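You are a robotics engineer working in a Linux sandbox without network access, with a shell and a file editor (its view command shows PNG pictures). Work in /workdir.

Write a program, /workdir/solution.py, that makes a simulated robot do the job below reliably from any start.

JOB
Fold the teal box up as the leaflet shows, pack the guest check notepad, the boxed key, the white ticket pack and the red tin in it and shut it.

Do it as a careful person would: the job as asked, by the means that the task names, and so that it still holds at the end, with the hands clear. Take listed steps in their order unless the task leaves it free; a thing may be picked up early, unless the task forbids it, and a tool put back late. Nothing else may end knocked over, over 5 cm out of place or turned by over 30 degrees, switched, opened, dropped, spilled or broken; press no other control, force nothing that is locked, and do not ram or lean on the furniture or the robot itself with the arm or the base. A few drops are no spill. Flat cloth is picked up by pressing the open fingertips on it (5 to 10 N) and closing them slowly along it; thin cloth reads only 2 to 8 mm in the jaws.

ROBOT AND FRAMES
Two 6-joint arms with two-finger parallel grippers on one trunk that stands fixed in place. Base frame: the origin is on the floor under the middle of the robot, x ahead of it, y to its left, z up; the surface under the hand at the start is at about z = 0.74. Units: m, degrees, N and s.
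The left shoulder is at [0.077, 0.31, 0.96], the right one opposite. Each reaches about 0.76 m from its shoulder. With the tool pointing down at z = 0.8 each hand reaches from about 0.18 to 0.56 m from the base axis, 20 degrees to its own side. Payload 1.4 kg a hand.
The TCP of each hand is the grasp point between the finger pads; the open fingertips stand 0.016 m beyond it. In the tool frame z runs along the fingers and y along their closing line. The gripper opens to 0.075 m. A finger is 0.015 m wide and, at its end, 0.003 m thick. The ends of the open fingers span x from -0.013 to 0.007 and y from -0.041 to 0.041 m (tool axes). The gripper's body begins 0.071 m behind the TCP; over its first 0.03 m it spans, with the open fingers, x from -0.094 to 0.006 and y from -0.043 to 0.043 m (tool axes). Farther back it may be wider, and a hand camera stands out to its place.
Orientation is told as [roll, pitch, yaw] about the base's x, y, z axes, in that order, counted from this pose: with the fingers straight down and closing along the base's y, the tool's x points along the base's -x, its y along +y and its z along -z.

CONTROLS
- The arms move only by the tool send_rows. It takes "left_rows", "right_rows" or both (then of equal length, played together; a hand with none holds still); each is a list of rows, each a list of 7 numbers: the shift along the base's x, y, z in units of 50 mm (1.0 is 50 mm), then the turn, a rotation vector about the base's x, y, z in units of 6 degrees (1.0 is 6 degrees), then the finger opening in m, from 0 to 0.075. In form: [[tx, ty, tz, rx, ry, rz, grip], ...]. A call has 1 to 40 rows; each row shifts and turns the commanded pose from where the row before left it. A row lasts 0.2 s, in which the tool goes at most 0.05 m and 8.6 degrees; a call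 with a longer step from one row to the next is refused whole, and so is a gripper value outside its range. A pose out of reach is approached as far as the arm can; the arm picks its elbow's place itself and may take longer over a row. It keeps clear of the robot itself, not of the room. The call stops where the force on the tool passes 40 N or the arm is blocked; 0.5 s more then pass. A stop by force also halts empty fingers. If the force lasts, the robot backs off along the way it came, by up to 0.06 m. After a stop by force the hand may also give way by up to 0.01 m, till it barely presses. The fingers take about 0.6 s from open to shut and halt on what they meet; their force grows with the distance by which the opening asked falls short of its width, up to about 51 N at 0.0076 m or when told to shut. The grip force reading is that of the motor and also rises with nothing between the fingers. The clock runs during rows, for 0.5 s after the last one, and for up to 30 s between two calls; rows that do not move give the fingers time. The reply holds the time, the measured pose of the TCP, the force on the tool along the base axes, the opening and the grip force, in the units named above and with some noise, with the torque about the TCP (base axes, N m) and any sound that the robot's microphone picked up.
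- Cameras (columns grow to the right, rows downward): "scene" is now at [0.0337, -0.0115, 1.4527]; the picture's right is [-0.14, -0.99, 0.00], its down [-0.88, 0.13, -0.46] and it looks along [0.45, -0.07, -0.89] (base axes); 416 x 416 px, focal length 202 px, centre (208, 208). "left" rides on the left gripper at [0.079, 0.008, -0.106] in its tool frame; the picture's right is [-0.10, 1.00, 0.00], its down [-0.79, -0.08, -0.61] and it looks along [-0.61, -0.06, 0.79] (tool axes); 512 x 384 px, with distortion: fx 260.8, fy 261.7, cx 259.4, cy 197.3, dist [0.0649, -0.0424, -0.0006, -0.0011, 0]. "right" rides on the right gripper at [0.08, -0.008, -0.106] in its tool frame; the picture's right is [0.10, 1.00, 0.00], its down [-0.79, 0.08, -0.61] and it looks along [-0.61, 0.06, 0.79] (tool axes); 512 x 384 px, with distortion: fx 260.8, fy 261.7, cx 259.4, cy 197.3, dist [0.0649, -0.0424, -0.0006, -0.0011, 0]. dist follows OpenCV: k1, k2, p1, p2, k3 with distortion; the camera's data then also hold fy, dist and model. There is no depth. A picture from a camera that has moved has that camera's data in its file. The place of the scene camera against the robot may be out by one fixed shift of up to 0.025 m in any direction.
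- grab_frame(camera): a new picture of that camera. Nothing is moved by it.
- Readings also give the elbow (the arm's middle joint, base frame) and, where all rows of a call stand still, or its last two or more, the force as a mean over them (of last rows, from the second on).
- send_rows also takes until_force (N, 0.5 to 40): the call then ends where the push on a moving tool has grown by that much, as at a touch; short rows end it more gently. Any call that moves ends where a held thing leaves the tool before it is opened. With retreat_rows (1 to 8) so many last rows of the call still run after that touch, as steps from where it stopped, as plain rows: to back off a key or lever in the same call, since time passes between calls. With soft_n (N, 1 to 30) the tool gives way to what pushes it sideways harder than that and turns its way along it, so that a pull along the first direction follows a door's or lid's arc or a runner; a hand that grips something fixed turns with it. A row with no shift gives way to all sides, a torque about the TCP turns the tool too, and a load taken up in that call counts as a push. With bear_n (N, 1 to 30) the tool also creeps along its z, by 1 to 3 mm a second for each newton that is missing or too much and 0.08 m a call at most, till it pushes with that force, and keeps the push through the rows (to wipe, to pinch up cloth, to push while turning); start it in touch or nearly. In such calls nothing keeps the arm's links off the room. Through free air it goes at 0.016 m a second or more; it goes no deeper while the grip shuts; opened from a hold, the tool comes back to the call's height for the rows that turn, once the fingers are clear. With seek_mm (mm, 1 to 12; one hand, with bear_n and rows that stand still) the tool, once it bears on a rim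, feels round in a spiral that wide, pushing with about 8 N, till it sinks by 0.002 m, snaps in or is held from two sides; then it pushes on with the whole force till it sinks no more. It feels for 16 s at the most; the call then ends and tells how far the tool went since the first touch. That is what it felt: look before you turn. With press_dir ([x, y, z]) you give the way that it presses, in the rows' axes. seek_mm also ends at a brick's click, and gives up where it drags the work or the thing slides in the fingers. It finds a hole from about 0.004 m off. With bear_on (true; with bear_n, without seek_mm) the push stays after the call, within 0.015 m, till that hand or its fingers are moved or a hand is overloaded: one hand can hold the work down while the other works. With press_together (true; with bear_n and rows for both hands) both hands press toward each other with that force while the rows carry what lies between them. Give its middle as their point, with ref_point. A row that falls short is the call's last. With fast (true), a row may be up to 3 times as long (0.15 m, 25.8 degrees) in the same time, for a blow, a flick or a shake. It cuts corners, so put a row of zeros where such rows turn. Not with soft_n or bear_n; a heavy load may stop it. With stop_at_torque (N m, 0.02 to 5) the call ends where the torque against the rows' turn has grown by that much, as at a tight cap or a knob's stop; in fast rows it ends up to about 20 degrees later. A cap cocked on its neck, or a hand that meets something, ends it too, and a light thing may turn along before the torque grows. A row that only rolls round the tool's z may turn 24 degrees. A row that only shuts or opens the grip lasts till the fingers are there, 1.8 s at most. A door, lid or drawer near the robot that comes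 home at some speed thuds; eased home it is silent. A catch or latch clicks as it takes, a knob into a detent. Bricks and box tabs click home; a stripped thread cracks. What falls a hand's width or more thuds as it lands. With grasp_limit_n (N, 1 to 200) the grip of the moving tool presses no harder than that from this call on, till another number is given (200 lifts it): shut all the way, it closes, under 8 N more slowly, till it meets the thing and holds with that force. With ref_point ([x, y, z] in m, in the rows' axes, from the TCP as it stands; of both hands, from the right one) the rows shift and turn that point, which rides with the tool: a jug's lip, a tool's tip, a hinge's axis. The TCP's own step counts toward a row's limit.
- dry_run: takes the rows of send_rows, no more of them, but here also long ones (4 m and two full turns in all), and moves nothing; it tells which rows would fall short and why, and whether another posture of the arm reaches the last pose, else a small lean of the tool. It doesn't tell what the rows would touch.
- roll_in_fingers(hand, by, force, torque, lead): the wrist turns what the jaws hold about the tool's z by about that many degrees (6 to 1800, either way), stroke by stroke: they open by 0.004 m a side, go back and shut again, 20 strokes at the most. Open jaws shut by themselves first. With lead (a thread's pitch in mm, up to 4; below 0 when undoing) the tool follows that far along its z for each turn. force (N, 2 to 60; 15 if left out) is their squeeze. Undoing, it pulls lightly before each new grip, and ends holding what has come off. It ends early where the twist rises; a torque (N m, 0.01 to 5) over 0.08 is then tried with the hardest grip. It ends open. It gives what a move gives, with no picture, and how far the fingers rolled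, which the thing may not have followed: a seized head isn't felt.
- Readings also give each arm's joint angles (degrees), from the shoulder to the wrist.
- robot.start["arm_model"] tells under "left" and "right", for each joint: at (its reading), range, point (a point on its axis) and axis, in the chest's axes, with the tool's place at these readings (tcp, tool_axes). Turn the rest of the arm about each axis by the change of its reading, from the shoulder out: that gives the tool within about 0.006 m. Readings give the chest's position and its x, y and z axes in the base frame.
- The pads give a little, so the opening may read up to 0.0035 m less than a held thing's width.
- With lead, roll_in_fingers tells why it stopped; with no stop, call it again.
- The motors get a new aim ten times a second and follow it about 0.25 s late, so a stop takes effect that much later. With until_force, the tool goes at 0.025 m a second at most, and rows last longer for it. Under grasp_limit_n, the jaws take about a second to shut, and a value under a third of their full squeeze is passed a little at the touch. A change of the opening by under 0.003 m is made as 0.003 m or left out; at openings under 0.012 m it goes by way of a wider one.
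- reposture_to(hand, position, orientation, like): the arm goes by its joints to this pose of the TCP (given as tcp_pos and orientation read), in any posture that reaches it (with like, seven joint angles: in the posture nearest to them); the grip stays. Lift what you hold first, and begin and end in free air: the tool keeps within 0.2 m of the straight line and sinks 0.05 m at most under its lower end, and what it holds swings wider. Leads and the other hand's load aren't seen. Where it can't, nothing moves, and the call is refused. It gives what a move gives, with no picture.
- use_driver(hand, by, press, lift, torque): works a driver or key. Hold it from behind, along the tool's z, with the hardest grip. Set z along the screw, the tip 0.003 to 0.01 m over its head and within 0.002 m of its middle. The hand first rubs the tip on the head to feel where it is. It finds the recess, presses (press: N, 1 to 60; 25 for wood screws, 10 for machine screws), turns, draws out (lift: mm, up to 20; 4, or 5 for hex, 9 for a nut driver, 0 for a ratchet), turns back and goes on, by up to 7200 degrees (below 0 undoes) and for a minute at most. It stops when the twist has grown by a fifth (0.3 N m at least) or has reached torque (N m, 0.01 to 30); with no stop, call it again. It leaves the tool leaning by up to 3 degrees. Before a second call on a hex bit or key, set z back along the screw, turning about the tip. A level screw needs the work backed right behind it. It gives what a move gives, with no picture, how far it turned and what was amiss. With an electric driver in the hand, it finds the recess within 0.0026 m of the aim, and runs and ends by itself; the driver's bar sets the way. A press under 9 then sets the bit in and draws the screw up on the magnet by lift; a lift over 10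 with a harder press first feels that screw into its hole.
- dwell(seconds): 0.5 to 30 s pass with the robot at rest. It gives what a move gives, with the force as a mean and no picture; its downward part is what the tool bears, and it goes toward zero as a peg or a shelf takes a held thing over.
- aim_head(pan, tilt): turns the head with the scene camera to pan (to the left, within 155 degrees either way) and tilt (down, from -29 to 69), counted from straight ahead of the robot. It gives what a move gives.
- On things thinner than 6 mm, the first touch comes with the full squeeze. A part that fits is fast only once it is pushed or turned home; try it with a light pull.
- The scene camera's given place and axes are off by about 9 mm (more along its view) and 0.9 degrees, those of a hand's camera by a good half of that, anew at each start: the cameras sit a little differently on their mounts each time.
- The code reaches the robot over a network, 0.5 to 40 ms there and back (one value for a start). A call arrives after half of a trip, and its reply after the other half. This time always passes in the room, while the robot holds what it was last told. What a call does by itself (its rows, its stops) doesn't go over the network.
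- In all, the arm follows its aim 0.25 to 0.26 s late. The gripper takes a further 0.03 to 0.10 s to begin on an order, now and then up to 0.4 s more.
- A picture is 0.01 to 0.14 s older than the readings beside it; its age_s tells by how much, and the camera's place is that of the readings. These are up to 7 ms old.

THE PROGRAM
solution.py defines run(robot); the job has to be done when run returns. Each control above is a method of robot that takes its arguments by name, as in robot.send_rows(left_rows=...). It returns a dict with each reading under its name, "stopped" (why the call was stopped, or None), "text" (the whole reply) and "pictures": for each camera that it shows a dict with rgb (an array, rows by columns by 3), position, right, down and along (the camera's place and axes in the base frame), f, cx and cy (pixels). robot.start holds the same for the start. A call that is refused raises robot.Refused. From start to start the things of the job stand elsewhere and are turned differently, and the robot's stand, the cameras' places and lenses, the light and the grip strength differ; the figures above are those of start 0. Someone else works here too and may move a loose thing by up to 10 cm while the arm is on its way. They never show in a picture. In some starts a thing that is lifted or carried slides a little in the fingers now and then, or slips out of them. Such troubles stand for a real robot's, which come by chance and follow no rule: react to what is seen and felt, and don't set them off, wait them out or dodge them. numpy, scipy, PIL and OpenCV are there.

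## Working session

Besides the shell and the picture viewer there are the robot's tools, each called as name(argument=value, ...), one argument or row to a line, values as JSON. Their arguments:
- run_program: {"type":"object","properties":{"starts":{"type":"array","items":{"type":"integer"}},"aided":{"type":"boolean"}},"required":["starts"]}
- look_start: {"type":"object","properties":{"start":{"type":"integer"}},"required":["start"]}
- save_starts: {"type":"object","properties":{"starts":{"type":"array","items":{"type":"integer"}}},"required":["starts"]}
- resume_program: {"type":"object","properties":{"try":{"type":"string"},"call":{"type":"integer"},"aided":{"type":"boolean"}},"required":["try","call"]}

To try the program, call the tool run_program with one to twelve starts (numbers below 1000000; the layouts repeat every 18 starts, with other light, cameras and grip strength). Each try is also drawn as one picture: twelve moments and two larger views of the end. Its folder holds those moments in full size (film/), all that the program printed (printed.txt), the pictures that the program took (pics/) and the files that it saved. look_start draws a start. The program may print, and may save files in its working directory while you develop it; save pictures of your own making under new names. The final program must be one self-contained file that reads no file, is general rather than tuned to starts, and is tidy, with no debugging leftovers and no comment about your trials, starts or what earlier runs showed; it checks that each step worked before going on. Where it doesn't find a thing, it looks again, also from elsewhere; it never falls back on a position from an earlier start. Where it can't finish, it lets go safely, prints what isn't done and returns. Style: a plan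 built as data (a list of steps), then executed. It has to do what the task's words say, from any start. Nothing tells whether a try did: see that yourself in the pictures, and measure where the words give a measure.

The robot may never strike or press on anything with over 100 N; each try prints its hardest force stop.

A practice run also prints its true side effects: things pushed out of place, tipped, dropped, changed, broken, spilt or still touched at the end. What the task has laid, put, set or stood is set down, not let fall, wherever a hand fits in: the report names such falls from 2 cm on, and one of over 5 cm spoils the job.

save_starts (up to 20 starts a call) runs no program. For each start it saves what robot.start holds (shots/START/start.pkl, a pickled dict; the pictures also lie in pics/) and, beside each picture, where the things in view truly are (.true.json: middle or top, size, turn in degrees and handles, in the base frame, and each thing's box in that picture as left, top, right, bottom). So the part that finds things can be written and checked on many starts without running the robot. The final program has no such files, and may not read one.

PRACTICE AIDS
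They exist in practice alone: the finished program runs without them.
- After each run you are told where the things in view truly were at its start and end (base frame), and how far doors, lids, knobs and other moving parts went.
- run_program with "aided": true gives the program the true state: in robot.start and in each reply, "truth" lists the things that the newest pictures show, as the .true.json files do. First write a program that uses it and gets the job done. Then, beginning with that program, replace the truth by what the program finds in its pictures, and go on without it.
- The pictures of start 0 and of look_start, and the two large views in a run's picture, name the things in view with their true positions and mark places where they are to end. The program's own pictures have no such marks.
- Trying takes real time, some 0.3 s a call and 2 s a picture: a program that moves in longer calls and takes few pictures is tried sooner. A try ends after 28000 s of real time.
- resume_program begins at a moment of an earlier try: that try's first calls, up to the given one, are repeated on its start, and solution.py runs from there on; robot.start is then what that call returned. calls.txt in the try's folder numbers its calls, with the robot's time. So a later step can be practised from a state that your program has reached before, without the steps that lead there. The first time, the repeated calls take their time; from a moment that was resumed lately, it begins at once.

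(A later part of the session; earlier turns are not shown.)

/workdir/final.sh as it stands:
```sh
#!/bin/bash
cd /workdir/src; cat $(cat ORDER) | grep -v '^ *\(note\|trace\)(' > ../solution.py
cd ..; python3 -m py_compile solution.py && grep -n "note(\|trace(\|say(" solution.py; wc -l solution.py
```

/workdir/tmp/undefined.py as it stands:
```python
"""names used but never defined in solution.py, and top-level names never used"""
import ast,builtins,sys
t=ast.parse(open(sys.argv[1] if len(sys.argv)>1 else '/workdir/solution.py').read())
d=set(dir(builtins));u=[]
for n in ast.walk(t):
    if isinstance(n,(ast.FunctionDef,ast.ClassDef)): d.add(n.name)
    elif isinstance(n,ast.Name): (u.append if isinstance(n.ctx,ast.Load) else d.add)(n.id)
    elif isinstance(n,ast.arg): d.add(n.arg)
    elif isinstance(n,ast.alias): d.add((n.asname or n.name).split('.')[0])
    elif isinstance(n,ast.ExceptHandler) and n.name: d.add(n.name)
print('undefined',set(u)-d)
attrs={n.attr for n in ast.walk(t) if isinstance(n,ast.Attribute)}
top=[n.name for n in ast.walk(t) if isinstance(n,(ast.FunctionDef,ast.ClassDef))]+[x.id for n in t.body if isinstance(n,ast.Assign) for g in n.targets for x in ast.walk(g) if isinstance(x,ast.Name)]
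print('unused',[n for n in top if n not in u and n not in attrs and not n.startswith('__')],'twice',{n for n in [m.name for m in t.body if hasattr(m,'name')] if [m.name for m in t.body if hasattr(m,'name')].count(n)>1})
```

```bash
cd /workdir && ./final.sh; python3 tmp/undefined.py; sed -n 1,760p solution.py
```

```text
2403 solution.py
undefined set()
unused ['run', 'torque'] twice set()
import contextlib
import copy
import functools
import itertools
import re

import numpy as np
import cv2
from scipy import ndimage
from scipy.optimize import least_squares
from scipy.spatial import ConvexHull
from scipy.spatial.transform import Rotation as Rot

HANDS = ('left', 'right')
SIDE = {'left': 1.0, 'right': -1.0}
DOWN = np.diag([-1.0, 1.0, -1.0])
EX, EY, EZ = np.eye(3)
TABLE = 0.74


def unit(v):
    v = np.asarray(v, float)
    return v / np.linalg.norm(v)


def rot(axis, deg):
    return Rot.from_rotvec(unit(axis) * np.radians(deg)).as_matrix()


def frame(R=None, p=(0, 0, 0)):
    T = np.eye(4)
    if R is not None:
        T[:3, :3] = R
    T[:3, 3] = p
    return T


def inv(T):
    return frame(T[:3, :3].T, -T[:3, :3].T @ T[:3, 3])


def apply(T, pts):
    return np.asarray(pts, float) @ T[:3, :3].T + T[:3, 3]


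def apply_all(frames, pts):
    """Each of the points in each of the frames."""
    return pts @ np.swapaxes(frames[..., :3, :3], -1, -2) + frames[..., None, :3, 3]


def about(axis, point, deg):
    R = rot(axis, deg)
    return frame(R, np.asarray(point) - R @ point)


def shifted(T, d):
    return frame(T[:3, :3], T[:3, 3] + d)


def turn_between(A, B):
    return np.degrees(Rot.from_matrix(B[:3, :3] @ A[:3, :3].T).as_rotvec())


def blend(A, B, s):
    R = Rot.from_rotvec(np.radians(turn_between(A, B)) * s).as_matrix() @ A[:3, :3]
    return frame(R, A[:3, 3] + s * (B[:3, 3] - A[:3, 3]))


def axes(z, x):
    """Tool axes with the fingers along z and the camera side toward x."""
    z = unit(z)
    x = unit(np.asarray(x, float) - z * np.dot(x, z))
    return np.column_stack([x, np.cross(z, x), z])


# Arm geometry with the joints, counted from the elbow-square posture, at zero.
UPPER, FORE, WRIST, TCP_FROM_WRIST = 0.264, np.array([0.245, 0.06]), 0.074, np.array([0.044, 0, 0.1663])
REACH = .5145
Q_ZERO = np.array([0, 0, 90, 90, 90, 0.0])
Q_RANGE = np.array([[-148, 173], [-88, 118], [22, 175], [-88, 88], [2, 178], [-118, 118.0]])


def joint_lines(hand):
    s = SIDE[hand]
    points = np.array([[.06, .3 * s, .92], [.08, .3 * s, .96], [.08, .3 * s, 1.224],
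                       [.325, .3 * s, 1.284], [.325, .3 * s, 1.21], [.325, .3 * s, 1.21]])
    return points, np.array([-s * EZ, EY, EY, EY, s * EX, s * EZ])


def link_frames(hand, q):
    T, out = np.eye(4), []
    for p, a, d in zip(*joint_lines(hand), np.asarray(q) - Q_ZERO):
        T = T @ about(a, p, d)
        out.append(T)
    return out


def forward(hand, q):
    """Tool poses for joint angles."""
    s = SIDE[hand]
    pan, upper, bend, wrist, roll, spin = np.moveaxis(np.radians(q - Q_ZERO), -1, 0)
    pan, fore, pitch = -s * pan, upper + bend, upper + bend + wrist
    r = .02 + UPPER * np.sin(upper) + FORE[0] * np.cos(fore) + FORE[1] * np.sin(fore) - WRIST * np.sin(pitch)
    z = .96 + UPPER * np.cos(upper) - FORE[0] * np.sin(fore) + FORE[1] * np.cos(fore) - WRIST * np.cos(pitch)
    T = np.zeros((*np.shape(r), 4, 4)) + frame(DOWN)
    for (i, j), angle in (((0, 1), s * spin), ((1, 2), s * roll), ((2, 0), pitch), ((0, 1), pan)):
        cos, sin = np.cos(angle)[..., None], np.sin(angle)[..., None]
        T[..., i, :], T[..., j, :] = cos * T[..., i, :] - sin * T[..., j, :], sin * T[..., i, :] + cos * T[..., j, :]
    T[..., :3, 3] = np.stack([.06 + r * np.cos(pan), .3 * s + r * np.sin(pan), z], -1) + T[..., :3, :3] @ TCP_FROM_WRIST
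    return T


def inverse(hand, T, reach=np.inf):
    """Joint angles for tool poses, in degrees, with the wrist drawn in to a reach from the shoulder.
    Beyond what the arm spans the elbow is given as more than straight."""
    s = SIDE[hand]
    x, y, z = np.moveaxis(T[..., :3, 3] - T[..., :3, :3] @ TCP_FROM_WRIST - [.06, .3 * s, .96], -1, 0)
    pan = np.arctan2(y, x)
    M = np.moveaxis(T[..., :3, :3] @ DOWN, (-2, -1), (0, 1))
    ahead, across = np.cos(pan) * M[0] + np.sin(pan) * M[1], np.cos(pan) * M[1] - np.sin(pan) * M[0]
    pitch, roll, spin = np.arctan2(ahead[2], M[2, 2]), -np.arcsin(np.clip(across[2], -1, 1)), np.arctan2(across[0], across[1])
    r, z = np.hypot(x, y) - 0.02 + WRIST * np.sin(pitch), z + WRIST * np.cos(pitch)
    d, fore = np.minimum(np.hypot(r, z), reach), np.hypot(*FORE)
    upper = np.arctan2(r, z) - np.arccos(np.clip((UPPER ** 2 + d * d - fore ** 2) / (2 * UPPER * d), -1, 1))
    bend = np.arccos(np.clip((d * d - UPPER ** 2 - fore ** 2) / (2 * UPPER * fore), -1, 1)) - np.arctan2(*FORE)
    bend = bend - 10 * np.maximum(d - UPPER - fore, 0)
    return np.degrees(np.stack([-s * pan, upper, bend, pitch - upper - bend, s * roll, s * spin], -1)) + Q_ZERO


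def sag(q):
    """By how many degrees the arm's weight bends its joints beyond what the motors read."""
    upper, _, pitch = np.moveaxis(np.radians(np.cumsum((q - Q_ZERO)[..., 1:4], -1)), -1, 0)
    return np.multiply.outer(np.sin(upper), [0, .84, 0, 0, 0, 0]) - np.multiply.outer(np.sin(pitch), [0, 0, 0, 1.1, 0, 0]) + [0, -.9, .5, 0, 0, 0]


def level(x, y, yaw):
    """A frame that lies on the table."""
    return frame(rot(EZ, yaw), [x, y, TABLE])


def yaw_of(T):
    return np.degrees(np.arctan2(T[1, 0], T[0, 0]))


OPEN, TIP = 0.075, 0.016
FINGER_PARTS = 8
STIFFNESS = np.array([80, 80, 80, 10, 10, 10.0])


def tip_pose(R, point, y=0.0):
    """The tool pose that has the end of the fingers, y off their middle, at a point."""
    return frame(R, np.asarray(point) - R @ np.array([0, y, TIP]))


def block(xs, ys, zs):
    return np.array([[x, y, z] for x in xs for y in ys for z in zs])


def loaded(hand, T, force, spot=(0, 0, TIP)):
    """The pose to ask for so that the soft arm, standing at T, presses there with a spot of its hand."""
    q = inverse(hand, T)
    nudged = apply_all(forward(hand, q + np.vstack([np.zeros(6), .01 * np.eye(6)])), np.array([spot]))[:, 0]
    give = np.degrees((nudged[1:] - nudged[0]) @ force / np.radians(.01) / STIFFNESS)
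    depth = np.linalg.norm((nudged[1:] - nudged[0]).T @ give / .01)
    return forward(hand, q + give / max(1, abs(give).max() / 11, depth / .08)) @ inv(forward(hand, q)) @ T


BEAM = block((-.1, .175), (-.45, .45), (.79, .887))
HAND_EXTREMES = np.vstack([[.084, 0, -.122], block((-.005,), (-.043, .043), (-.016,)),
                           block((-.086, 0), (-.055, .055), (-.06,)), block((-.041,), (-.018, .018), (-.171,))])


def off_trunk(hand, T):
    """By how many millimetres the hand keeps off the beam that carries the arms, and off its own shoulder."""
    x, y, z = np.moveaxis(apply_all(T, HAND_EXTREMES), -1, 0)
    return 1000 * np.minimum(np.maximum(x - .182, z - .887), np.maximum(np.hypot(x - .06, y - .3 * SIDE[hand]) - .088, z - 1.03)).min(-1)


def joint_room(hand, q, spare):
    """By how many degrees joint angles keep within the arm's limits, or by how many millimetres beyond a spare off the robot itself."""
    limits = np.minimum(q - Q_RANGE[:, 0], Q_RANGE[:, 1] - q).min(-1)
    return np.min([limits, 77 - q[..., 0], 197 - q[..., 2] - abs(q[..., 3]), off_trunk(hand, forward(hand, q)) - spare], 0)


def hand_parts(gap):
    """Corners of the convex parts of a hand, in its tool frame."""
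    slices = [(.016, -.005, .003), (0, -.016, .0045), (-.025, -.041, .012), (-.05, -.062, .026), (-.069, -.062, .026)]
    fingers = [np.vstack([block((x, .007), (s * gap / 2, s * (gap / 2 + thick)), (z,)) for z, x, thick in pair])
               for s in (-1, 1) for pair in zip(slices, slices[1:])]
    return fingers + [block((-.094, .007), (-.045, .045), (-.069, -.10)), block((-.08, -.008), (-.036, .036), (-.10, -.2)),
                      block((-.01, .075), (-.012, .012), (-.11, -.135)), block((.062, .102), (-.03, .03), (-.095, -.135))]


def arm_parts(hand, q, gap):
    """Corners of the convex parts of a whole arm, in the base frame."""
    links, (points, _) = link_frames(hand, q), joint_lines(hand)
    shoulder, elbow, wrist, _, hub = (apply(links[j], points[j]) for j in (1, 2, 3, 4, 5))
    motor = apply(links[3], points[4] + [.07, 0, 0])
    ball = np.vstack([np.eye(3), -np.eye(3), block((-.6, .6), (-.6, .6), (-.6, .6))])
    rods = [np.vstack([a + ball * r, b + ball * r])
            for a, b, r in ((shoulder, elbow, .055), (elbow, wrist, .06), (wrist, hub, .05), (hub, motor, .045))]
    return [apply(forward(hand, q), part) for part in hand_parts(gap)] + rods


HAND_BODY = np.vstack([block((-.094, .007), (-.045, .045), (-.069,)), block((.102,), (-.03, .03), (-.095, -.135)),
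                       block((-.08,), (-.036, .036), (-.2,))])


def hand_outline(gap):
    return np.vstack([block((0,), (-gap / 2 - .0025, gap / 2 + .0025), (TIP,)), HAND_BODY])


@functools.lru_cache(None)
def hand_faces(gap):
    return [ConvexHull(part).equations for part in hand_parts(gap)]


def hand_clearance(T, gap, points):
    """About how far the hand keeps from a cloud of points, up to three centimetres."""
    P = apply(inv(T), points)
    P = P[np.linalg.norm(P - [0, 0, -.09], axis=1) < .17]
    return min((P @ E[:, :3].T + E[:, 3]).max(1).min(initial=.03) for E in hand_faces(round(gap, 3)))


def clear_of(points, poses, gap):
    """By how many millimetres the hand keeps off the points, and its body off the table, in all these poses."""
    return 1000 * min(min(hand_clearance(T, gap, points), apply(T, HAND_BODY)[:, 2].min() - TABLE - .012) for T in poses)


def arms_apart(left_poses, right_poses):
    """For each pose of the left hand, by about how many millimetres that arm keeps off the right one in all its poses."""
    points = np.array([np.vstack(arm_parts('left', q, 0)) for q in inverse('left', np.array(left_poses))])
    faces = [ConvexHull(part).equations for q in inverse('right', np.array(right_poses)) for part in arm_parts('right', q, 0)[FINGER_PARTS:]]
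    return 1000 * np.min([(points @ E[:, :3].T + E[:, 3]).max(2).min(1) for E in faces], 0)


class View:
    """A picture with its lens, the place of its camera and the pixels that the arms leave free."""

    def __init__(self, pic):
        self.rgb = np.ascontiguousarray(pic['rgb'])
        self.f = np.array([pic['f'], pic.get('fy') or pic['f']], float)
        self.c = np.array([pic['cx'], pic['cy']], float) - 0.5
        self.dist = np.zeros(5) if pic.get('dist') is None else np.array(pic['dist'], float)
        R = np.column_stack([pic['right'], pic['down'], pic['along']])
        self.T = frame(Rot.from_matrix(R).as_matrix(), pic['position'])
        self.free = np.zeros(self.rgb.shape[:2], np.uint8)
        self.free[2:-2, 2:-2] = 1
        self.smooth = cv2.GaussianBlur(self.rgb.astype(np.float32), (0, 0), 0.7)
        r, g, b = np.moveaxis(self.smooth, 2, 0)
        washed_out = np.interp(np.minimum(g, b), (232, 252), (1, 1.9)).astype(np.float32)
        self.teal = washed_out * (g + b - 2 * r) / (r + g + b + 20)
        self.light = np.log(g + 10)

    def pixels(self, P):
        """Pixels of points given in the camera's own axes."""
        z = np.maximum(P[..., 2], 1e-3)
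        x, y = np.clip(P[..., 0] / z, -30, 30), np.clip(P[..., 1] / z, -30, 30)
        k1, k2, p1, p2, k3 = self.dist
        r2 = np.minimum(x * x + y * y, 2.0)
        g = 1 + r2 * (k1 + r2 * (k2 + r2 * k3))
        u = np.stack([x * g + 2 * p1 * x * y + p2 * (r2 + 2 * x * x), y * g + p1 * (r2 + 2 * y * y) + 2 * p2 * x * y], -1)
        return np.where(P[..., 2:] > 1e-3, u * self.f + self.c, -1e4)

    def project(self, pts):
        return self.pixels(apply(inv(self.T), pts))

    def covered(self, parts, margin):
        """The pixels that convex bodies cover."""
        mask = np.zeros_like(self.free)
        for part in parts:
            P = apply(inv(self.T), part)
            near, far = P[P[:, 2] <= .02], P[P[:, 2] > .02]
            if len(far):
                cuts = [a + (b - a) * (.02 - a[2]) / (b[2] - a[2]) for a in near for b in far]
                hull = cv2.convexHull(self.pixels(np.vstack([far, *cuts])).astype(np.int32))
                cv2.fillConvexPoly(mask, hull, 1)
                cv2.polylines(mask, [hull], True, 1, 2 * margin)
        return mask


def sample(image, uv):
    uv = uv.astype(np.float32)
    return cv2.remap(image, uv[..., 0], uv[..., 1], cv2.INTER_LINEAR)


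def grid(T, xs, ys):
    """Points of a frame's plane: rows along its x, columns along its y."""
    X, Y = np.meshgrid(xs, ys, indexing='ij')
    return apply(T, np.stack([X, Y, 0 * X], -1))


# The box, in its own frame: origin under the middle of the floor panel, y toward the lid, z up.
CARD = 0.002
HX, HY, WALL = 0.101, 0.0745, 0.055
EAR_Y, EAR_END = 0.0722, 0.1313
LID_Y, LID_END, LID_X = 0.1297, 0.2716, 0.0973
TOP_Y, INNER_Y, INNER_END = -0.1296, -0.134, -0.1873
WING_X, FLAP_END = 0.1455, 0.3195


def _panels():
    """name: (parent, point on the crease, axis of the crease, outline as it lies flat)."""
    def strip(x0, y0, x1, y1):
        return [(-x0, y0), (x0, y0), (x1, y1), (-x1, y1)]
    P = {'floor': (None, (0, 0), EZ, strip(HX, -HY, HX, HY)),
         'front': ('floor', (0, -HY), -EX, strip(HX, -HY, HX, TOP_Y)),
         'top': ('front', (0, TOP_Y), -EX, strip(.099, TOP_Y, .099, INNER_Y)),
         'inner': ('top', (0, INNER_Y), -EX, strip(.0985, INNER_Y, .0955, INNER_END)),
         'back': ('floor', (0, HY), EX, strip(HX, HY, HX, LID_Y)),
         'lid': ('back', (0, LID_Y), EX, strip(LID_X, LID_Y, LID_X, LID_END)),
         'flap': ('lid', (0, LID_END), EX, strip(.094, LID_END, .081, FLAP_END))}
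    wing = [(LID_X, .1335), (.1135, .1405), (.126, .1535), (.137, .170), (WING_X, .189), (WING_X, .2487), (LID_X, .2675)]
    ear = [(.1035, EAR_Y), (.1545, EAR_Y), (.1545, .113), (.144, EAR_END), (.1035, EAR_END)]
    for s, n in ((-1, '-'), (1, '+')):
        P['side' + n] = ('floor', (s * HX, 0), -s * EY, [(s * HX, -EAR_Y), (s * .156, -EAR_Y), (s * .156, EAR_Y), (s * HX, EAR_Y)])
        P['wing' + n] = ('lid', (s * LID_X, 0), -s * EY, [(s * x, y) for x, y in wing])
        for t, e in ((-1, 'front ear'), (1, 'back ear')):
            P[e + n] = ('side' + n, (0, t * EAR_Y), t * EX, [(s * x, t * y) for x, y in ear])
    return {name: (parent, np.array([*point, CARD / 2]), axis, np.array(outline))
            for name, (parent, point, axis, outline) in P.items()}


PANELS = _panels()
NAMES = list(PANELS)
SIDES = ('side-', 'side+')


def carried_by(name):
    """The creases between a panel and the floor."""
    return [] if name == 'floor' else [name] + carried_by(PANELS[name][0])


def depth_inside(outline, xy):
    """How far points lie inside a convex outline; below zero outside it."""
    along = np.roll(outline, -1, 0) - outline
    inward = np.column_stack([-along[:, 1], along[:, 0]]) / np.linalg.norm(along, axis=1)[:, None]
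    inward *= np.sign(np.dot(outline.mean(0) - outline[0], inward[0]))
    return (xy @ inward.T - (outline * inward).sum(1)).min(-1)


class Box:
    """Where the box lies and how far each of its creases is bent."""

    def __init__(self, T, angles=None):
        self.T = T
        self.angles = dict.fromkeys(NAMES[1:], 0.0) if angles is None else dict(angles)
< truncated lines 351-487 >
...uv) * out).sum(1) / 1e-4 for e in np.eye(3)], 1)
    R = box.T[:3, :3]
    bends = [(np.cross(box.frames[n][:3, :3] @ PANELS[n][2], P - apply(box.frames[n], PANELS[n][1])) * G).sum(1) for n in NAMES[1:]]
    return np.hstack([G @ R, np.cross(P - box.T[:3, 3], G) @ R, np.column_stack(bends) * RIM_MOVED[k]])


def fit_box(views, start, pose_sigma, angle_sigma, reaches):
    """Draws the model onto the edges in the pictures. Gives it, the share of its rim that was met, and the information."""
    sigma = np.r_[pose_sigma[:3], np.radians(pose_sigma[3:]), np.radians([angle_sigma.get(n, .01) for n in NAMES[1:]])]
    x, box, share, info = np.zeros(len(sigma)), start, 0.0, np.zeros((len(sigma),) * 2)
    for reach in reaches:
        slopes, offsets, expected = [], [], 0
        for view in views:
            k, P, uv, out = rim_in_view(view, box)
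            if len(k) > 3:
                offset, found = rim_offsets(view, k, uv, out, reach)
                slopes.append(rim_slopes(view, box, k, P, uv, out)[found])
                offsets.append(offset[found])
                expected += np.sum(~RIM_CREASE[k] | found)
        if not slopes:
            return start, 0.0, 0 * info
        J, r, step = np.vstack(slopes), np.concatenate(offsets), 0 * x
        for scale in np.maximum(reach * np.array([.5, .3, .2, .15]), .5):
            weight = 1 / (scale ** 2 + (r - J @ step) ** 2) ** 2 * scale ** 2 / 4
            info = J.T @ (J * weight[:, None])
            step = np.linalg.solve(info + np.diag(sigma ** -2), J.T @ (weight * r) - x / sigma ** 2)
        x += step
        box = Box(start.T @ twist(x), {n: start.angles[n] + d for n, d in zip(NAMES[1:], np.degrees(x[6:]))})
        share = np.sum(abs(r - J @ step) < 1.2) / max(expected, 40)
    return box, share, info


def place_by_outline(view, box, turns, span, cell=0.004):
    """Lays the box's outline over the teal patch in the picture, as both fall on the table."""
    n, m = int((span + .42) / cell), int(.42 / cell)
    middle, eye = np.array([*box.T[:2, 3], TABLE + CARD]), view.T[:3, 3]
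    steps = np.arange(-n, n + 1) * cell
    uv = view.project(grid(frame(None, middle), steps, steps))
    votes = np.clip((sample(view.teal, uv) - .2) * 10, -1, 1) * sample(view.free, uv)
    best = (-np.inf, box)
    for turn in turns:
        turned = box.at(about(EZ, middle, turn) @ box.T)
        shape = np.zeros((2 * m + 1,) * 2, np.uint8)
        for name in NAMES:
            P = turned.corners(name) - eye
            P = eye + P * (middle[2] - eye[2]) / np.minimum(P[:, 2:], -.02) - middle
            cv2.fillConvexPoly(shape, np.round((P[:, 1::-1] / cell + m) * 8).astype(np.int32), 1, shift=3)
        match = cv2.matchTemplate(votes.astype(np.float32), shape.astype(np.float32), cv2.TM_CCORR)
        i, j = np.unravel_index(match.argmax(), match.shape)
        score = match[i, j] * cell ** 2
        if score > best[0]:
            best = (score, box.at(shifted(turned.T, np.array([i + m - n, j + m - n, 0]) * cell)))
    return best[1], best[0]


THICK = .016
NOTEPAD, KEY, TICKETS, TIN = 'guest check notepad', 'boxed key', 'white ticket pack', 'red tin'
SIZES = {NOTEPAD: (.108, .054), KEY: (.146, .038), TICKETS: (.064, .032), TIN: (.04, .04)}

# Colours as (brightness, red, blue) against the table's mat, on a log scale: the least and the most of each.
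TONE_STEP = (.15, .035, .04)
LOOKS = {NOTEPAD: [((-.5, -.24, .16), (.7, -.07, .32)), ((.3, -.2, .1), (.7, -.03, .3))],
         KEY: [((-1.2, .08, -.12), (-.25, .2, .05)), ((-1.0, .1, -.4), (-.1, .22, -.1))],
         TICKETS: [((.05, .05, .01), (.7, .17, .11)), ((-.2, .12, .01), (.4, .28, .1))],
         TIN: [((-.9, .33, -.7), (.1, .95, .02))],
         'mat': [((-1.1, -.03, -.03), (.08, .025, .03))],
         'card': [((-1.5, -1.3, -.1), (.5, -.35, .2))],
         'wood': [((0, .14, -.4), (.6, .26, -.1))],
         'grey': [((-.3, -.03, .09), (.5, .04, .16)), ((-2.5, -.05, -.05), (-1.2, .05, .15))]}

# Colours that a thing takes on in a glare, though they are not its alone.
GLARES = {NOTEPAD: [((0, -.12, .04), (.7, .08, .2))], TICKETS: [((.12, -.02, 0), (.7, .1, .16))],
          KEY: [((-1.3, .03, -.5), (0, .32, .06))], TIN: [((-.4, .17, -.7), (.5, .4, -.14))]}

# The mat in a shadow.
SHADE = [((-1.2, -.03, -.08), (0, .02, .02))]


def tones(rgb, mat):
    c = np.log((rgb + 8) / (mat + 8))
    return np.stack([c.mean(-1), c[..., 0] - c[..., 1], c[..., 2] - c[..., 1]], -1)


def unlike(tone, looks):
    """How far colours lie outside those of a kind of thing."""
    return np.min([np.linalg.norm((tone - np.clip(tone, *ends)) / TONE_STEP, axis=-1) for ends in looks], 0)


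def sheen(brightness, cell):
    """How much brighter than the mat the surroundings of each cell are."""
    every = int(.012 / cell)
    return cv2.resize(np.maximum(ndimage.median_filter(brightness[::every, ::every], 13), 0), brightness.shape[::-1])


def mat_colour(views, box):
    """The commonest colour round the far part of the flat box."""
    P = grid(box.T, np.arange(-.22, .22, .008), np.arange(-.25, .38, .008)).reshape(-1, 3)
    depth = np.max([depth_inside(PANELS[n][3], apply(inv(box.T), P)[:, :2]) for n in NAMES], 0)
    P = P[None, (depth < -.015) & (depth > -.06) & (P[:, 0] > box.T[0, 3] - .04)]
    colours = np.vstack([sample(v.smooth, uv)[(sample(v.free, uv) > 0) & (sample(v.teal, uv) < .15)] for v in views for uv in [v.project(P)]])
    tone = tones(colours, 0) / (.3, .04, .04)
    alike = np.linalg.norm(tone[::10, None] - tone, axis=2) < 1
    return np.median(colours[alike[alike.sum(1).argmax()]], 0)


def footprint(name, T, margin=0.0):
    length, width = np.array(SIZES[name]) / 2 + margin
    return apply(T, [(-length, -width, 0), (length, -width, 0), (length, width, 0), (-length, width, 0)])


def match_thing(view, mat, box, name, middle, span, cell, yaws, doubt):
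    """The places, at the height of the middle and within a span of it, that look most like a thing, and how much so.
    The thing's top has to show its colours, and the table or the card has to show round its outline."""
    length, width = SIZES[name]
    sight = view.T[:3, 3] - middle
    foot = sight * (1, 1, 0) * THICK / sight[2]
    reach = int((np.hypot(length, width) / 2 + np.linalg.norm(foot) + .016) / cell)
    steps = np.arange(-int(span / cell) - reach, int(span / cell) + reach + 1) * cell
    P = grid(frame(None, middle + THICK * EZ), steps, steps)
    uv = view.project(P)
    blur = .002 / cell * (view.camera in HANDS)
    tone, free = tones(ndimage.gaussian_filter(sample(view.smooth, uv), (blur, blur, 0)), mat), sample(view.free, uv)
    tone[..., 0] -= sheen(tone[..., 0] * free, cell)
    far = {kind: unlike(tone, looks) for kind, looks in LOOKS.items()}
    on_box = sample(view.covered([box.corners(n) for n in NAMES], 8), uv)
    ground = np.clip(2 - np.minimum(far['mat'], far['card'] + 2 * (on_box == 0)), 0, 1)
    votes = np.min([far[kind] for kind in LOOKS if kind != name], 0) - 1.5 * far[name]
    votes = np.clip(np.maximum(votes, .8 * np.minimum(far['mat'], 1) - unlike(tone, GLARES[name])), -1, 1) * free
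    ground = ground * free - 2 * np.maximum(votes, 0)
    P = P[reach:-reach, reach:-reach] - THICK * EZ
    near = np.arange(-reach, reach + 1) * cell

    def match(yaw):
        x, y, _ = np.moveaxis([abs(grid(inv(frame(rot(EZ, yaw), share * foot)), near, near)) for share in (0, .5, 1)], -1, 0)
        outside = np.hypot(x, y) - width / 2 if name == TIN else np.maximum(x - length / 2, y - width / 2)
        face, ring = np.clip(.5 - outside[0] / cell, 0, 1), np.clip(.5 + (.006 - abs(outside.min(0) - .008)) / cell, 0, 1)
        return sum(cv2.matchTemplate(image.astype(np.float32), (mask / mask.sum()).astype(np.float32), cv2.TM_CCORR)
                   for image, mask in ((votes, face), (ground * .7, ring)))

    scores = np.array([match(yaw) for yaw in yaws[:1 if name == TIN else None]]) - doubt(P)
    best = scores.max(0)
    tops = np.argwhere(best == ndimage.maximum_filter(best, int(.05 / cell)))
    return [(frame(rot(EZ, yaws[scores[:, i, j].argmax()]), P[i, j]), best[i, j]) for i, j in tops[np.argsort(-best[tuple(tops.T)])[:4]]]


def stands_out(view, mat, name, T):
    """How clearly a thing is set off from what lies round it, on the side where it is least so: from 0 to 1."""
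    size, contrasts = np.array([*SIZES[name], 0]) / 2, [1]
    for out in (EX, EY, -EX, -EY):
        edge = size * (out + np.outer(np.linspace(-.5, .5, 9), np.cross(EZ, out)) * (.5 if name == TIN else 1))
        facing = np.dot(apply(inv(T), view.T[:3, 3]) - size * out, out) > 0
        uv = view.project(apply(T, [edge - .007 * out + THICK * EZ, edge + .008 * out + THICK * EZ * (not facing)]))
        free = sample(view.free, uv).all(0)
        if free.sum() > 3:
            inner, outer = np.median(tones(sample(view.smooth, uv), mat)[:, free], 1)
            contrasts.append(np.linalg.norm((inner - outer) / TONE_STEP))
    return min(contrasts)


def find_thing(view, mat, box, name, middle, span, doubt):
    rough = match_thing(view, mat, box, name, middle, span, .003, range(0, 180, 6), doubt)
    fine = [match_thing(view, mat, box, name, T[:3, 3], .018, .0015, yaw_of(T) + np.arange(-8, 9, 2), doubt)[0]
            for T, score in rough if score > rough[0][1] - .7]
    return max(((T, score - .7 * (1 - stands_out(view, mat, name, T))) for T, score in fine), key=lambda find: find[1])


class Table:
    """The table top as one picture from above shows it: its edges, and what stands on it and has to be kept clear of.
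    That is all that is neither mat nor part of the job: low at the front of the table, tall at its back."""
    CELL, CORNER, SHAPE = .005, np.array([0, -.95, TABLE]), (200, 310)

    def __init__(self, view, mat, box, things):
        self.cells = grid(frame(None, self.CORNER), *(np.arange(n) * self.CELL for n in self.SHAPE))
        uv = view.project(self.cells)
        colours = sample(view.smooth, uv)
        tone = tones(colours, mat)
        even = np.linalg.norm([ndimage.gaussian_gradient_magnitude(tone[..., k], .7) / most for k, most in enumerate((.05, .025, .025))], axis=0) < 1
        plain, shiny = (ndimage.binary_opening(even & mask & (sample(view.free, uv) > 0), np.ones((3, 3))) for mask in
                        (unlike(tone, LOOKS['mat']) < 1, (unlike(tone * (0, 1, 1), LOOKS['mat']) < 1) | (colours.max(-1) > 245)))
        blank = self.distance([box.corners(n) for n in NAMES])
        ours = (blank < .015) | (self.distance([footprint(name, T) for name, T in things.items()]) < .025)
        reached = ndimage.binary_propagation(plain & (blank < .03), mask=plain | (ours & (blank > .015)))
        self.bare = ndimage.binary_propagation(plain & reached, mask=shiny)
        self.front = np.percentile(self.cells[self.bare, 0], .3) - .015
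        self.left = np.percentile(self.cells[self.bare, 1], 99.7) + .015
        shaded = ndimage.binary_opening((unlike(tone, SHADE) < .5) & (sample(view.free, uv) > 0), np.ones((3, 3)))
        clear = ndimage.binary_propagation(ndimage.binary_dilation(self.bare), mask=shaded)
        taken = ndimage.binary_opening(~clear & ~ours & (self.inset(self.cells) > .025), np.ones((5, 5)))
        tall = taken & (self.cells[..., 0] > self.front + .33)
        self.clutter = ndimage.binary_opening(taken, np.ones((18, 18)))
        self.low, self.tall = ((ndimage.distance_transform_edt(~mask) - 1) * self.CELL for mask in (taken, tall))

    def distance(self, outlines):
        mask = np.ones(self.SHAPE, np.uint8)
        for outline in outlines:
            cv2.fillConvexPoly(mask, np.round((outline - self.CORNER)[:, 1::-1] / self.CELL).astype(np.int32), 0)
        return ndimage.distance_transform_edt(mask) * self.CELL + mask.all()

    def read(self, field, points):
        i, j = np.moveaxis(np.clip((points - self.CORNER)[..., :2] / self.CELL + .5, 0, np.subtract(self.SHAPE, 1)).astype(int), -1, 0)
        return field[i, j]

    def inset(self, points):
        """How far points lie inside the near and the left edge."""
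        return np.minimum(points[..., 0] - self.front, self.left - points[..., 1])

    def clearance(self, points):
        """How far points keep from the obstacles. The tall ones lean back a little."""
        height = points[..., 2] - TABLE
        return np.minimum(np.maximum(self.read(self.low, points), height - .05),
                          np.maximum(self.read(self.tall, points - .15 * height[..., None] * EX), height - .28))


class Failed(Exception):
    """A step that did not come off."""


class Rig:
    """The two arms and the cameras. Its poses are real ones: the motors' readings put right by the calibration."""

    def __init__(self, robot):
        self.robot = robot
        self.reply = robot.start
        self.table, self.head, self.clicks = None, None, 0
        self.forget_calibration()
        self.aim = {h: self.read_pose(h) for h in HANDS}
        self.grip = {h: float(np.clip(self.gap(h), 0, OPEN)) for h in HANDS}

    def forget_calibration(self):
        self.offsets = {h: np.zeros(6) for h in HANDS}
        self.bases = {h: np.eye(4) for h in HANDS}
        self.mounts = {camera: np.eye(4) for camera in (*HANDS, 'scene')}

    def call(self, control, **arguments):
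        try:
            self.reply = {**self.reply, 'stopped': None, 'heard': '', **getattr(self.robot, control)(**arguments)}
        except self.robot.Refused as refusal:
            raise Failed(f'{control} was refused: {refusal}') from None
        self.clicks += str(self.reply['heard']).count('click')
        return self.reply

    def gap(self, hand):
        return self.reply[hand + '_finger_gap']

    def force(self, hand):
        return np.array(self.reply[hand + '_contact_force'])

    def torque(self, hand):
        return np.array(self.reply[hand + '_wrist_torque'])

    def read_pose(self, hand):
        R = Rot.from_euler('xyz', self.reply[hand + '_orientation'], degrees=True).as_matrix()
        return frame(R @ DOWN, self.reply[hand + '_tcp_pos'])

    def to_real(self, hand, T):
        q = inverse(hand, T)
        return self.bases[hand] @ forward(hand, q + sag(q) + self.offsets[hand])

    def motor_angles(self, hand, poses, reach=np.inf):
        q = inverse(hand, inv(self.bases[hand]) @ poses, reach) - self.offsets[hand]
        return q - sag(q)

    def to_motor(self, hand, T):
        """The pose to ask the motors for, held within their range."""
        return forward(hand, np.clip(self.motor_angles(hand, T, REACH), *(Q_RANGE + (1, -1)).T))

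    def pose(self, hand):
        return self.to_real(hand, self.read_pose(hand))

    def target(self, hand):
        return self.to_real(hand, self.aim[hand])

    def joints(self, hand):
        return inverse(hand, self.pose(hand))

    def room(self, hand, poses, spare=0.0, gap=OPEN):
        """By how many degrees poses keep within the arm's range, or by how many millimetres off what stands on the table."""
```

```bash
cd /workdir && grep -n "torque" src/*.py | head -20; sed -n 760,1130p solution.py
```

```text
src/dev.py:133:    text = f"   {s.name} {tag} {tips.round().astype(int)} lean {s.lean(rig):.1f} gap {g * 1000:.1f} {rig.reply['right_grip_force']} F {F.round().astype(int)} {rig.torque('right') @ s.K[:3, 1]:.2f} "
src/e_rows.py:10:        print(k, r['left_tcp_pos'], r['left_orientation'], r['left_contact_force'], r['left_wrist_torque'], r['left_finger_gap'], r['left_joint angles'], r['stopped'])
src/rig.py:37:    def torque(self, hand):
src/rig.py:38:        return np.array(self.reply[hand + '_wrist_torque'])
        """By how many degrees poses keep within the arm's range, or by how many millimetres off what stands on the table."""
        room = joint_room(hand, self.motor_angles(hand, poses), spare)
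        if self.table is None:
            return room
        return np.minimum(room, 1000 * self.table.clearance(apply_all(poses, hand_outline(gap))).min(-1))

    def rows_to(self, stations, step, turn):
        """Cuts the way from the hands' aims through the stations into pieces of one row each."""
        last, rows = {h: self.aim[h] for h in stations[0]}, []
        for station in stations:
            length = max(max(np.linalg.norm(T[:3, 3] - last[h][:3, 3]) / step, np.linalg.norm(turn_between(last[h], T)) / turn)
                         for h, (T, _) in station.items())
            pieces = max(int(np.ceil(length - 1e-6)), 1)
            rows += [{h: (blend(last[h], T, (k + 1) / pieces), gap) for h, (T, gap) in station.items()} for k in range(pieces)]
            last = {h: T for h, (T, _) in station.items()}
        return rows

    def send(self, rows, options):
        """Plays rows. Gives how many of them were begun."""
        arguments = {}
        for h in rows[0]:
            poses = [self.aim[h]] + [row[h][0] for row in rows]
            arguments[h + '_rows'] = [np.r_[(B - A)[:3, 3] / .05, turn_between(A, B) / 6, row[h][1]].tolist()
                                      for A, B, row in zip(poses, poses[1:], rows)]
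        reply = self.call('send_rows', **arguments, **options)
        short = [h for h in rows[0] if f'{h} hand out of reach' in reply['text']]
        cause = reply['stopped'] or (reply['text'].partition('out of reach')[2] if short else '')
        done = min(int(re.search(r'row (\d+)|$', cause)[1] or len(rows)), len(rows))
        for h, (T, gap) in rows[done - 1].items():
            self.aim[h], self.grip[h] = T, gap
        if reply['stopped']:
            self.aim = {h: self.read_pose(h) for h in HANDS}
        for h in rows[0] if reply['stopped'] else short:
            self.take_up(h, self.read_pose(h))
        self.reply['stopped'] = reply['stopped']
        return done

    def take_up(self, hand, T):
        """Rows only tell changes, and after a stop it is not known what they start from: this sets the hand's aim outright."""
        self.aim[hand] = T
        with contextlib.suppress(Failed):
            self.call('reposture_to', hand=hand, position=T[:3, 3].tolist(), like=self.reply[hand + '_joint angles'],
                      orientation=Rot.from_matrix(T[:3, :3] @ DOWN).as_euler('xyz', degrees=True).tolist())

    def move(self, paths, grip=None, step=0.04, turn=7.0, rest=0, **options):
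        """Takes the hands through lists of poses, in step with each other. Tells whether they got to the end.

        A hand's grip is one opening, or one for each of its poses."""
        hands, count = {*paths, *(grip or {})}, max(map(len, paths.values()), default=1)
        ways = {h: [self.to_motor(h, T) for T in paths.get(h, ())] or [self.aim[h]] for h in HANDS}
        gaps = {h: np.broadcast_to({**self.grip, **(grip or {})}[h], count) for h in HANDS}
        stations = [{h: (ways[h][min(i, len(ways[h]) - 1)], float(gaps[h][i])) for h in HANDS} for i in range(count)]
        rows = self.rows_to(stations + stations[-1:] * rest, step, turn)
        while rows:
            done = self.send([{h: row[h] for h in hands} for row in rows[:40]], options)
            stopped = self.reply['stopped']
            if stopped and 'left the tool' not in stopped:
                return False
            if stopped:
                hands, done = HANDS, min(done, len(rows) - 1)
            rows = rows[done:] and self.rows_to(rows[done:], step, turn)
        return True

    def make_up(self, hand, T):
        """Makes up for what the soft arm has stayed short of a pose, along the table."""
        for _ in range(2):
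            miss = (T - self.pose(hand))[:3, 3] * (1, 1, 0)
            if np.linalg.norm(miss) > .002:
                self.move({hand: [shifted(self.target(hand), np.clip(.8 * miss, -.012, .012))]}, rest=1)

    def route(self, hand, T, height):
        """A way through free air: ease off whatever the hand presses on, straight up to a height, over by the joints, straight down."""
        pressing = np.linalg.norm((self.target(hand) - self.pose(hand))[:3, 3]) > .015
        start = self.pose(hand) if pressing else self.target(hand)
        height = min(height, max(start[2, 3], T[2, 3])) if np.linalg.norm((T - start)[:2, 3]) < .04 else height
        up, down = ([shifted(end, EZ * rise) for rise in np.linspace(0, most, int(np.ceil(most / .045)) + 1)]
                    for end in (start, T) for most in [max(height - end[2, 3], 0)])
        a, b = (np.clip(inverse(hand, way[-1], REACH), *Q_RANGE.T) for way in (up, down))
        count = int(max(np.abs(b - a).max() / 7, np.linalg.norm(down[-1][:3, 3] - up[-1][:3, 3]) / .035)) + 1
        s = np.linspace(0, 1, count + 1)[1:, None]

        def over(reach_first):
            share = s + reach_first * s * (1 - s) * (-1, 1, 1, 1, -1, -1)
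            return [shifted(P, EZ * max(height - P[2, 3], 0)) for q in a + (b - a) * share for P in [forward(hand, q)]]

        best = max(map(over, (0, 1, -1)), key=lambda way: self.room(hand, np.array(way[:-1])).min(initial=20) if count > 1 else 0)
        return [start] * 3 * int(pressing) + up[1:] + best[:-1] + down[::-1]

    def travel(self, targets, height=TABLE + .13, **options):
        if not self.move({h: self.route(h, T, height) for h, T in targets.items()}, step=.048, turn=8.4, **options):
            raise Failed(f"an arm was stopped on its way: {self.reply['stopped']}")
        if any(np.linalg.norm((T - self.pose(h))[:3, 3]) > .04 for h, T in targets.items()):
            raise Failed('an arm did not get where it was sent')

    def park_pose(self, hand):
        return frame(rot(EZ, 30 * SIDE[hand]) @ DOWN, [.24, .45 * SIDE[hand], 1.0])

    def park(self, *hands):
        away = [h for h in hands if np.linalg.norm((self.target(h) - self.park_pose(h))[:3, 3]) > .03]
        if away:
            self.travel({h: self.park_pose(h) for h in away}, height=TABLE + .19)

    def aim_head(self, pan, tilt):
        if self.head != (pan, tilt):
            self.call('aim_head', pan=pan, tilt=tilt)
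            self.head = (pan, tilt)

    def look(self, camera):
        view = View(self.call('grab_frame', camera=camera)['pictures'][camera])
        view.camera, view.told = camera, view.T
        view.tool = self.read_pose(camera) if camera in HANDS else None
        view.T = self.camera_pose(view)
        view.free &= 1 - view.covered([BEAM], 3)
        for hand in HANDS:
            parts = arm_parts(hand, self.joints(hand), self.gap(hand))
            view.free &= 1 - view.covered(parts[:FINGER_PARTS + 1] if hand == camera else parts, 4 if camera == 'scene' else 7)
        return view

    def camera_pose(self, view):
        if view.tool is None:
            return view.told @ self.mounts['scene']
        return self.to_real(view.camera, view.tool) @ inv(view.tool) @ view.told @ self.mounts[view.camera]


# Leans of the hand (outward, sideways, about itself) from which it looks at the flat box to learn its own errors.
SURVEY = {'right': [(0, 0, 0), (-22, 0, -85), (10, 35, -30), (-25, -30, 25), (28, -20, 70), (0, 10, 100), (-12, -40, -50)],
          'left': [(0, 0, 0), (-15, 10, 60), (25, 30, 20), (5, -30, -25), (35, -10, -45), (10, 0, -85), (-10, 20, -20)]}
HEAD_POSES = [(-10, 60), (-25, 54), (8, 54)]


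def leaning(hand, point, outward, sideways, spin):
    """Tool axes for a hand near a point, counted from the plane of its arm."""
    pan = np.degrees(np.arctan2(point[1] - .3 * SIDE[hand], point[0] - .06))
    return rot(EZ, pan) @ rot(EY, -outward) @ rot(EX, sideways) @ rot(EZ, spin) @ DOWN


def survey_pose(rig, hand, box, lean, lens):
    """A pose with that lean from which the hand's camera sees much of the box's outline, widely spread."""
    rim = apply(box.T, RIM_POINT[~RIM_CREASE])
    mount = inv(lens.tool) @ lens.told
    options = []
    for point in block(np.arange(.24, .56, .04), np.arange(-.5, .25, .05), (TABLE + .13, TABLE + .19)):
        T = frame(leaning(hand, point, *lean), point)
        if rig.room(hand, T) > 8 and rig.table.clearance(apply(T, hand_outline(OPEN))).min() > .055:
            P = apply(inv(T @ mount), rim)
            uv = lens.pixels(P)
            seen = sample(lens.free, uv[None])[0] > 0
            if seen.sum() > 30:
                options.append((np.sum(seen / np.linalg.norm(P, axis=1)) * np.linalg.det(np.cov(uv[seen].T)) ** .5, T))
    return max(options, key=lambda option: option[0])[1] if options else None


def sighting(view, box, turns, span):
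    """The flat box as one picture has it: its pose in the camera's axes and a weight, or None."""
    rough, _ = place_by_outline(view, box, turns, span)
    reaches = (6, 4, 3, 3, 2, 2) if view.camera == 'scene' else (20, 14, 10, 7, 5, 4, 3, 3)
    found, share, info = fit_box([view], rough, (.03, .03, .03, 4, 4, 5), {}, reaches)
    if share < .55:
        return None
    unexplained = np.diag(np.r_[[.001] * 3, [.0035] * 3] ** 2)
    spread = np.linalg.inv(info[:6, :6] + np.eye(6)) + unexplained
    return view, inv(view.T) @ found.T, np.linalg.cholesky(np.linalg.inv(spread)).T


def solve_calibration(rig, sightings, box):
    """Sets the joint offsets, arm bases and camera mounts that make all sightings agree, and gives the box's place.
    Whatever its joints are off by, an arm in its home posture has the fingertips about where they are read."""
    arm = [.7, .35, .3, 3, 2, 3, .0015, .0015, .002, .004, .004, .006, .007, .007, .007]
    sigma = np.r_[arm, arm, [.02, .02, .02, .012, .012, .012], .2, .2, 30, .002]
    start = level(*box.T[:2, 3], yaw_of(box.T))

    def adopt(u):
        left, right, scene, (x, y, yaw, z) = np.split(u * sigma, (15, 30, 36))
        for hand, p in zip(HANDS, (left, right)):
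            home = frame(DOWN, [.35, .3 * SIDE[hand], 1])
            rig.offsets[hand], rig.mounts[hand] = p[:6], twist(p[9:])
            rig.bases[hand] = frame(None, p[6:9] + (home - forward(hand, inverse(hand, home) + p[:6]))[:3, 3])
        rig.mounts['scene'] = twist(scene)
        return start @ frame(rot(EZ, yaw), [x, y, z])

    def misfit(u):
        T = adopt(u)
        errors = [W @ untwist(inv(rig.camera_pose(view) @ seen) @ T) for view, seen, W in sightings]
        return np.concatenate([e / (1 + e @ e / 40) ** .25 for e in errors] + [u])

    return box.at(adopt(least_squares(misfit, np.zeros(len(sigma)), ftol=1e-4).x))


def find_blank(rig):
    for pan, tilt in HEAD_POSES:
        rig.aim_head(pan, tilt)
        seen = sighting(rig.look('scene'), Box(level(.42, -.15, 0)), range(0, 360, 4), .35)
        if seen is not None:
            return seen
    raise Failed('the flat box was not found')


def calibrate(rig):
    """Uses the flat box as the target that shows the errors of the arms and cameras. Gives the box and the pictures."""
    rig.forget_calibration()
    rig.travel({h: rig.park_pose(h) for h in HANDS}, grip=dict.fromkeys(HANDS, OPEN))
    view, place, _ = first = find_blank(rig)
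    box = Box(view.T @ place)
    rig.table = Table(view, mat_colour([view], box), box, {})
    sightings = [first]
    for hand in ('right', 'left'):
        lens = rig.look(hand)
        for lean in SURVEY[hand]:
            T = survey_pose(rig, hand, box, lean, lens)
            if T is not None:
                rig.travel({hand: T}, rest=2)
                seen = sighting(rig.look(hand), box, range(-12, 13, 3), .06)
                if seen is not None:
                    sightings.append(seen)
                    box = solve_calibration(rig, sightings, box)
        rig.park(hand)
    last = find_blank(rig)
    drift = untwist(inv(view.told @ place) @ last[0].told @ last[1])
    if np.hypot(*drift[:2]) > .006 or abs(drift[5]) > .025:
        raise Failed('the box moved while it was being measured')
    box = solve_calibration(rig, sightings + [last], box)
    views = {camera: [view for view, _, _ in sightings + [last] if view.camera == camera] for camera in (*HANDS, 'scene')}
    if min(len(views[hand]) for hand in HANDS) < 3:
        raise Failed('a hand camera did not make out the box')
    for view in sum(views.values(), []):
        view.T = rig.camera_pose(view)
    return box, views


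HERE = np.eye(4)[None]
SPAN = {'side': WALL, 'front': WALL, 'inner': INNER_Y - INNER_END, 'wing': WING_X - LID_X, 'flap': FLAP_END - LID_END}


def crease_frame(box, name, along=0.0):
    """Axes on a crease: x the way its panel points when flat, y along the crease, z off the panel it hangs on."""
    parent, point, axis, _ = PANELS[name]
    return box.frames[parent] @ frame(np.column_stack([np.cross(EZ, axis), -axis, EZ]), point + along * np.abs(axis))


def polar(radius, degrees):
    return radius * np.array([np.cos(np.radians(degrees)), np.sin(np.radians(degrees))])


class Stance:
    """The right hand over a crease, its jaws closing across it. Places are (outward, up) from the crease;
    side tells how far outward of the jaws' middle the fingertip lies that is meant."""

    def __init__(self, box, name, along, slant, flip):
        self.name, self.along, self.slant, self.flip = name, along, slant, flip
        self.length = SPAN[name.rstrip('+-')]
        self.anchor(box)

    def anchor(self, box):
        self.K = crease_frame(box, self.name, self.along)

    def point(self, place):
        return apply(self.K, [place[0], 0, place[1]])

    def pose(self, lean, place, side=0.0):
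        R = self.K[:3, :3] @ rot(EY, -lean) @ rot(EX, self.slant) @ axes(-EZ, self.flip * EY)
        return tip_pose(R, self.point(place), self.flip * side)

    def pressing(self, force, lean, place, side=0.0, spot=None):
        outward, up = (0, -force) if np.isscalar(force) else force
        spot = (0, self.flip * side, TIP) if spot is None else spot
        return loaded('right', self.pose(lean, place, side), self.K[:3, :3] @ [outward, 0, up], spot)

    def spanning(self, inner, outer):
        """Lean, place and opening that put the two fingertips at these places."""
        apart = np.subtract(outer, inner)
        return np.degrees(np.arctan2(apart[1], apart[0])), inner + apart / 2, min(np.linalg.norm(apart), OPEN)

    def tip(self, rig, side=0.0):
        return apply(inv(self.K) @ rig.pose('right'), [0, self.flip * side, TIP])[::2]

    def lean(self, rig):
        return self.spanning(self.tip(rig), self.tip(rig, .01))[0]


class Way:
    """One way of doing something: the hand, the poses that decide it, how awkward it is, how far the hand keeps off
    the card, the points that it presses on, of which the first has to have the table under it, how hard it presses,
    and how wide the fingers open."""

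    def __init__(self, how, hand, poses, cost=0.0, room=np.inf, rests=(), force=0.0, gap=OPEN):
        self.how, self.hand, self.cost, self.room, self.force, self.gap = how, hand, cost, room, force, gap
        self.poses, self.rests = np.array(poses), np.array(rests)


class Job:
    """The robot, and what it knows of the box and the things."""

    def __init__(self, robot):
        self.rig = Rig(robot)
        self.box, self.doubts, self.views, self.measured = None, (), [], {}
        self.mats, self.things, self.missed, self.relayed, self.dragged, self.brought = {}, {}, {}, {}, [], set()

    def right(self, path=(), gap=None, **options):
        """A move of the right hand alone."""
        return self.rig.move({'right': path} if len(path) else {}, None if gap is None else {'right': gap}, **options)

    def holds_card(self, least=.0005, most=.004):
        return least < self.rig.gap('right') < most

    def expect(self, angles, *doubts):
        """Notes how the creases should stand after what comes next, and how they may stand instead."""
        self.box, self.doubts = self.box.bent(angles), doubts

    def shift_box(self, T):
        """Notes a new place of the box, and so of what is in it."""
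        move = T @ inv(self.box.T)
        self.things = {name: move @ place if inside(self.box, place) else place for name, place in self.things.items()}
        self.box = self.box.at(T)

    def observe(self, *cameras):
        """Finds the box again from the head and from these hands, and settles the doubts about its creases.
        If it is not as expected, it is sought farther off, then with its lid a little higher or lower, then with every crease in doubt."""
        views = self.views = [self.rig.look(camera) for camera in ('scene', *cameras)]
        for turn, span, limp in ((12, .05, ()), (45, .15, ()), (45, .15, ('back', 'lid'))):
            loose = set(limp).union(*self.doubts)
            box, share, best = self.best_fit([self.box.bent(angles) for angles in ({}, *self.doubts)], loose, turn, span)
            if share > .42:
                break
        else:
            for name in NAMES[1:]:
                box = gauged(views, box, name, np.arange(0, 100, 6), 8)
            loose = {name for name in NAMES[1:] if abs(box.angles[name] - self.box.angles[name]) > 8}
            box, share, best = self.best_fit([box], loose, 12, .05)
            if share < (.42 if loose or self.doubts else .3):
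                raise Failed('the box does not look as it should')
        seen = {n: box.angles[n] for n in loose if best or abs(box.angles[n] - self.box.angles[n]) > 8}
        if cameras:
            self.doubts = ()
        elif seen:
            self.doubts = (*self.doubts, {n: self.box.angles[n] for n in seen})
        self.box, self.measured = self.box.bent(seen), box.angles
        self.shift_box(level(*box.T[:2, 3], yaw_of(box.T)))

    def best_fit(self, states, loose, turn, span):
        """Fits each state of the box to the last pictures. Gives the best fit, the share of its edges that was met, and its number."""
        sigma = {n: 8 if n in loose else 3 if abs(angle) > 3 else .5 for n, angle in self.box.angles.items()}

        def fitted(start):
            return fit_box(self.views, start, (.015, .015, .0015, .4, .4, 5), sigma, (20, 14, 10, 7, 5, 4, 3, 3))[:2]

        outlined = [place_by_outline(self.views[0], state, range(-turn, turn + 1, 3), span)[0] for state in states]
        found = [max(fitted(state), fitted(other), key=lambda fit: fit[1]) for state, other in zip(states, outlined)]
        near = max(found, key=lambda fit: fit[1])[0]
        fits = [max(fit, fitted(state.at(near.T)), key=lambda fit: fit[1]) for state, fit in zip(states, found)]
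        best = int(np.argmax([evidence(self.views, box) + .3 * overlap(self.views, box) + 10 * (k == 0) for k, (box, _) in enumerate(fits)]))
        return *fits[best], best

    def merit(self, way, moves=HERE):
        """How good a way is after each of these moves of what it works on. It is far below zero where it cannot be done."""
        poses = moves[:, None] @ way.poses
        room, cost = np.minimum(self.rig.room(way.hand, poses, 2.2 * way.force, way.gap).min(1), way.room), way.cost
        if len(way.rests):
            rests = apply_all(moves, way.rests)
            inset = 1000 * self.rig.table.inset(rests)
            room, cost = np.minimum(room, inset[:, 0]), cost + 4 * (inset.min(1) < 0) + 8 * (self.off_things(rests).min(1) < .02)
        stretch = np.maximum(60 - inverse(way.hand, poses)[..., 2].min(1), 0)
        return np.minimum(room, 12) - cost - stretch / 5 - 100 * (room < 0)

    def best(self, ways, what):
        way = max(ways, key=lambda way: self.merit(way)[0], default=None)
        if way is None or self.merit(way)[0] < -50:
            raise Failed(f'no hand gets at {what}')
        return way

    def choose(self, ways, what):
        return self.best(ways, what).how
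```

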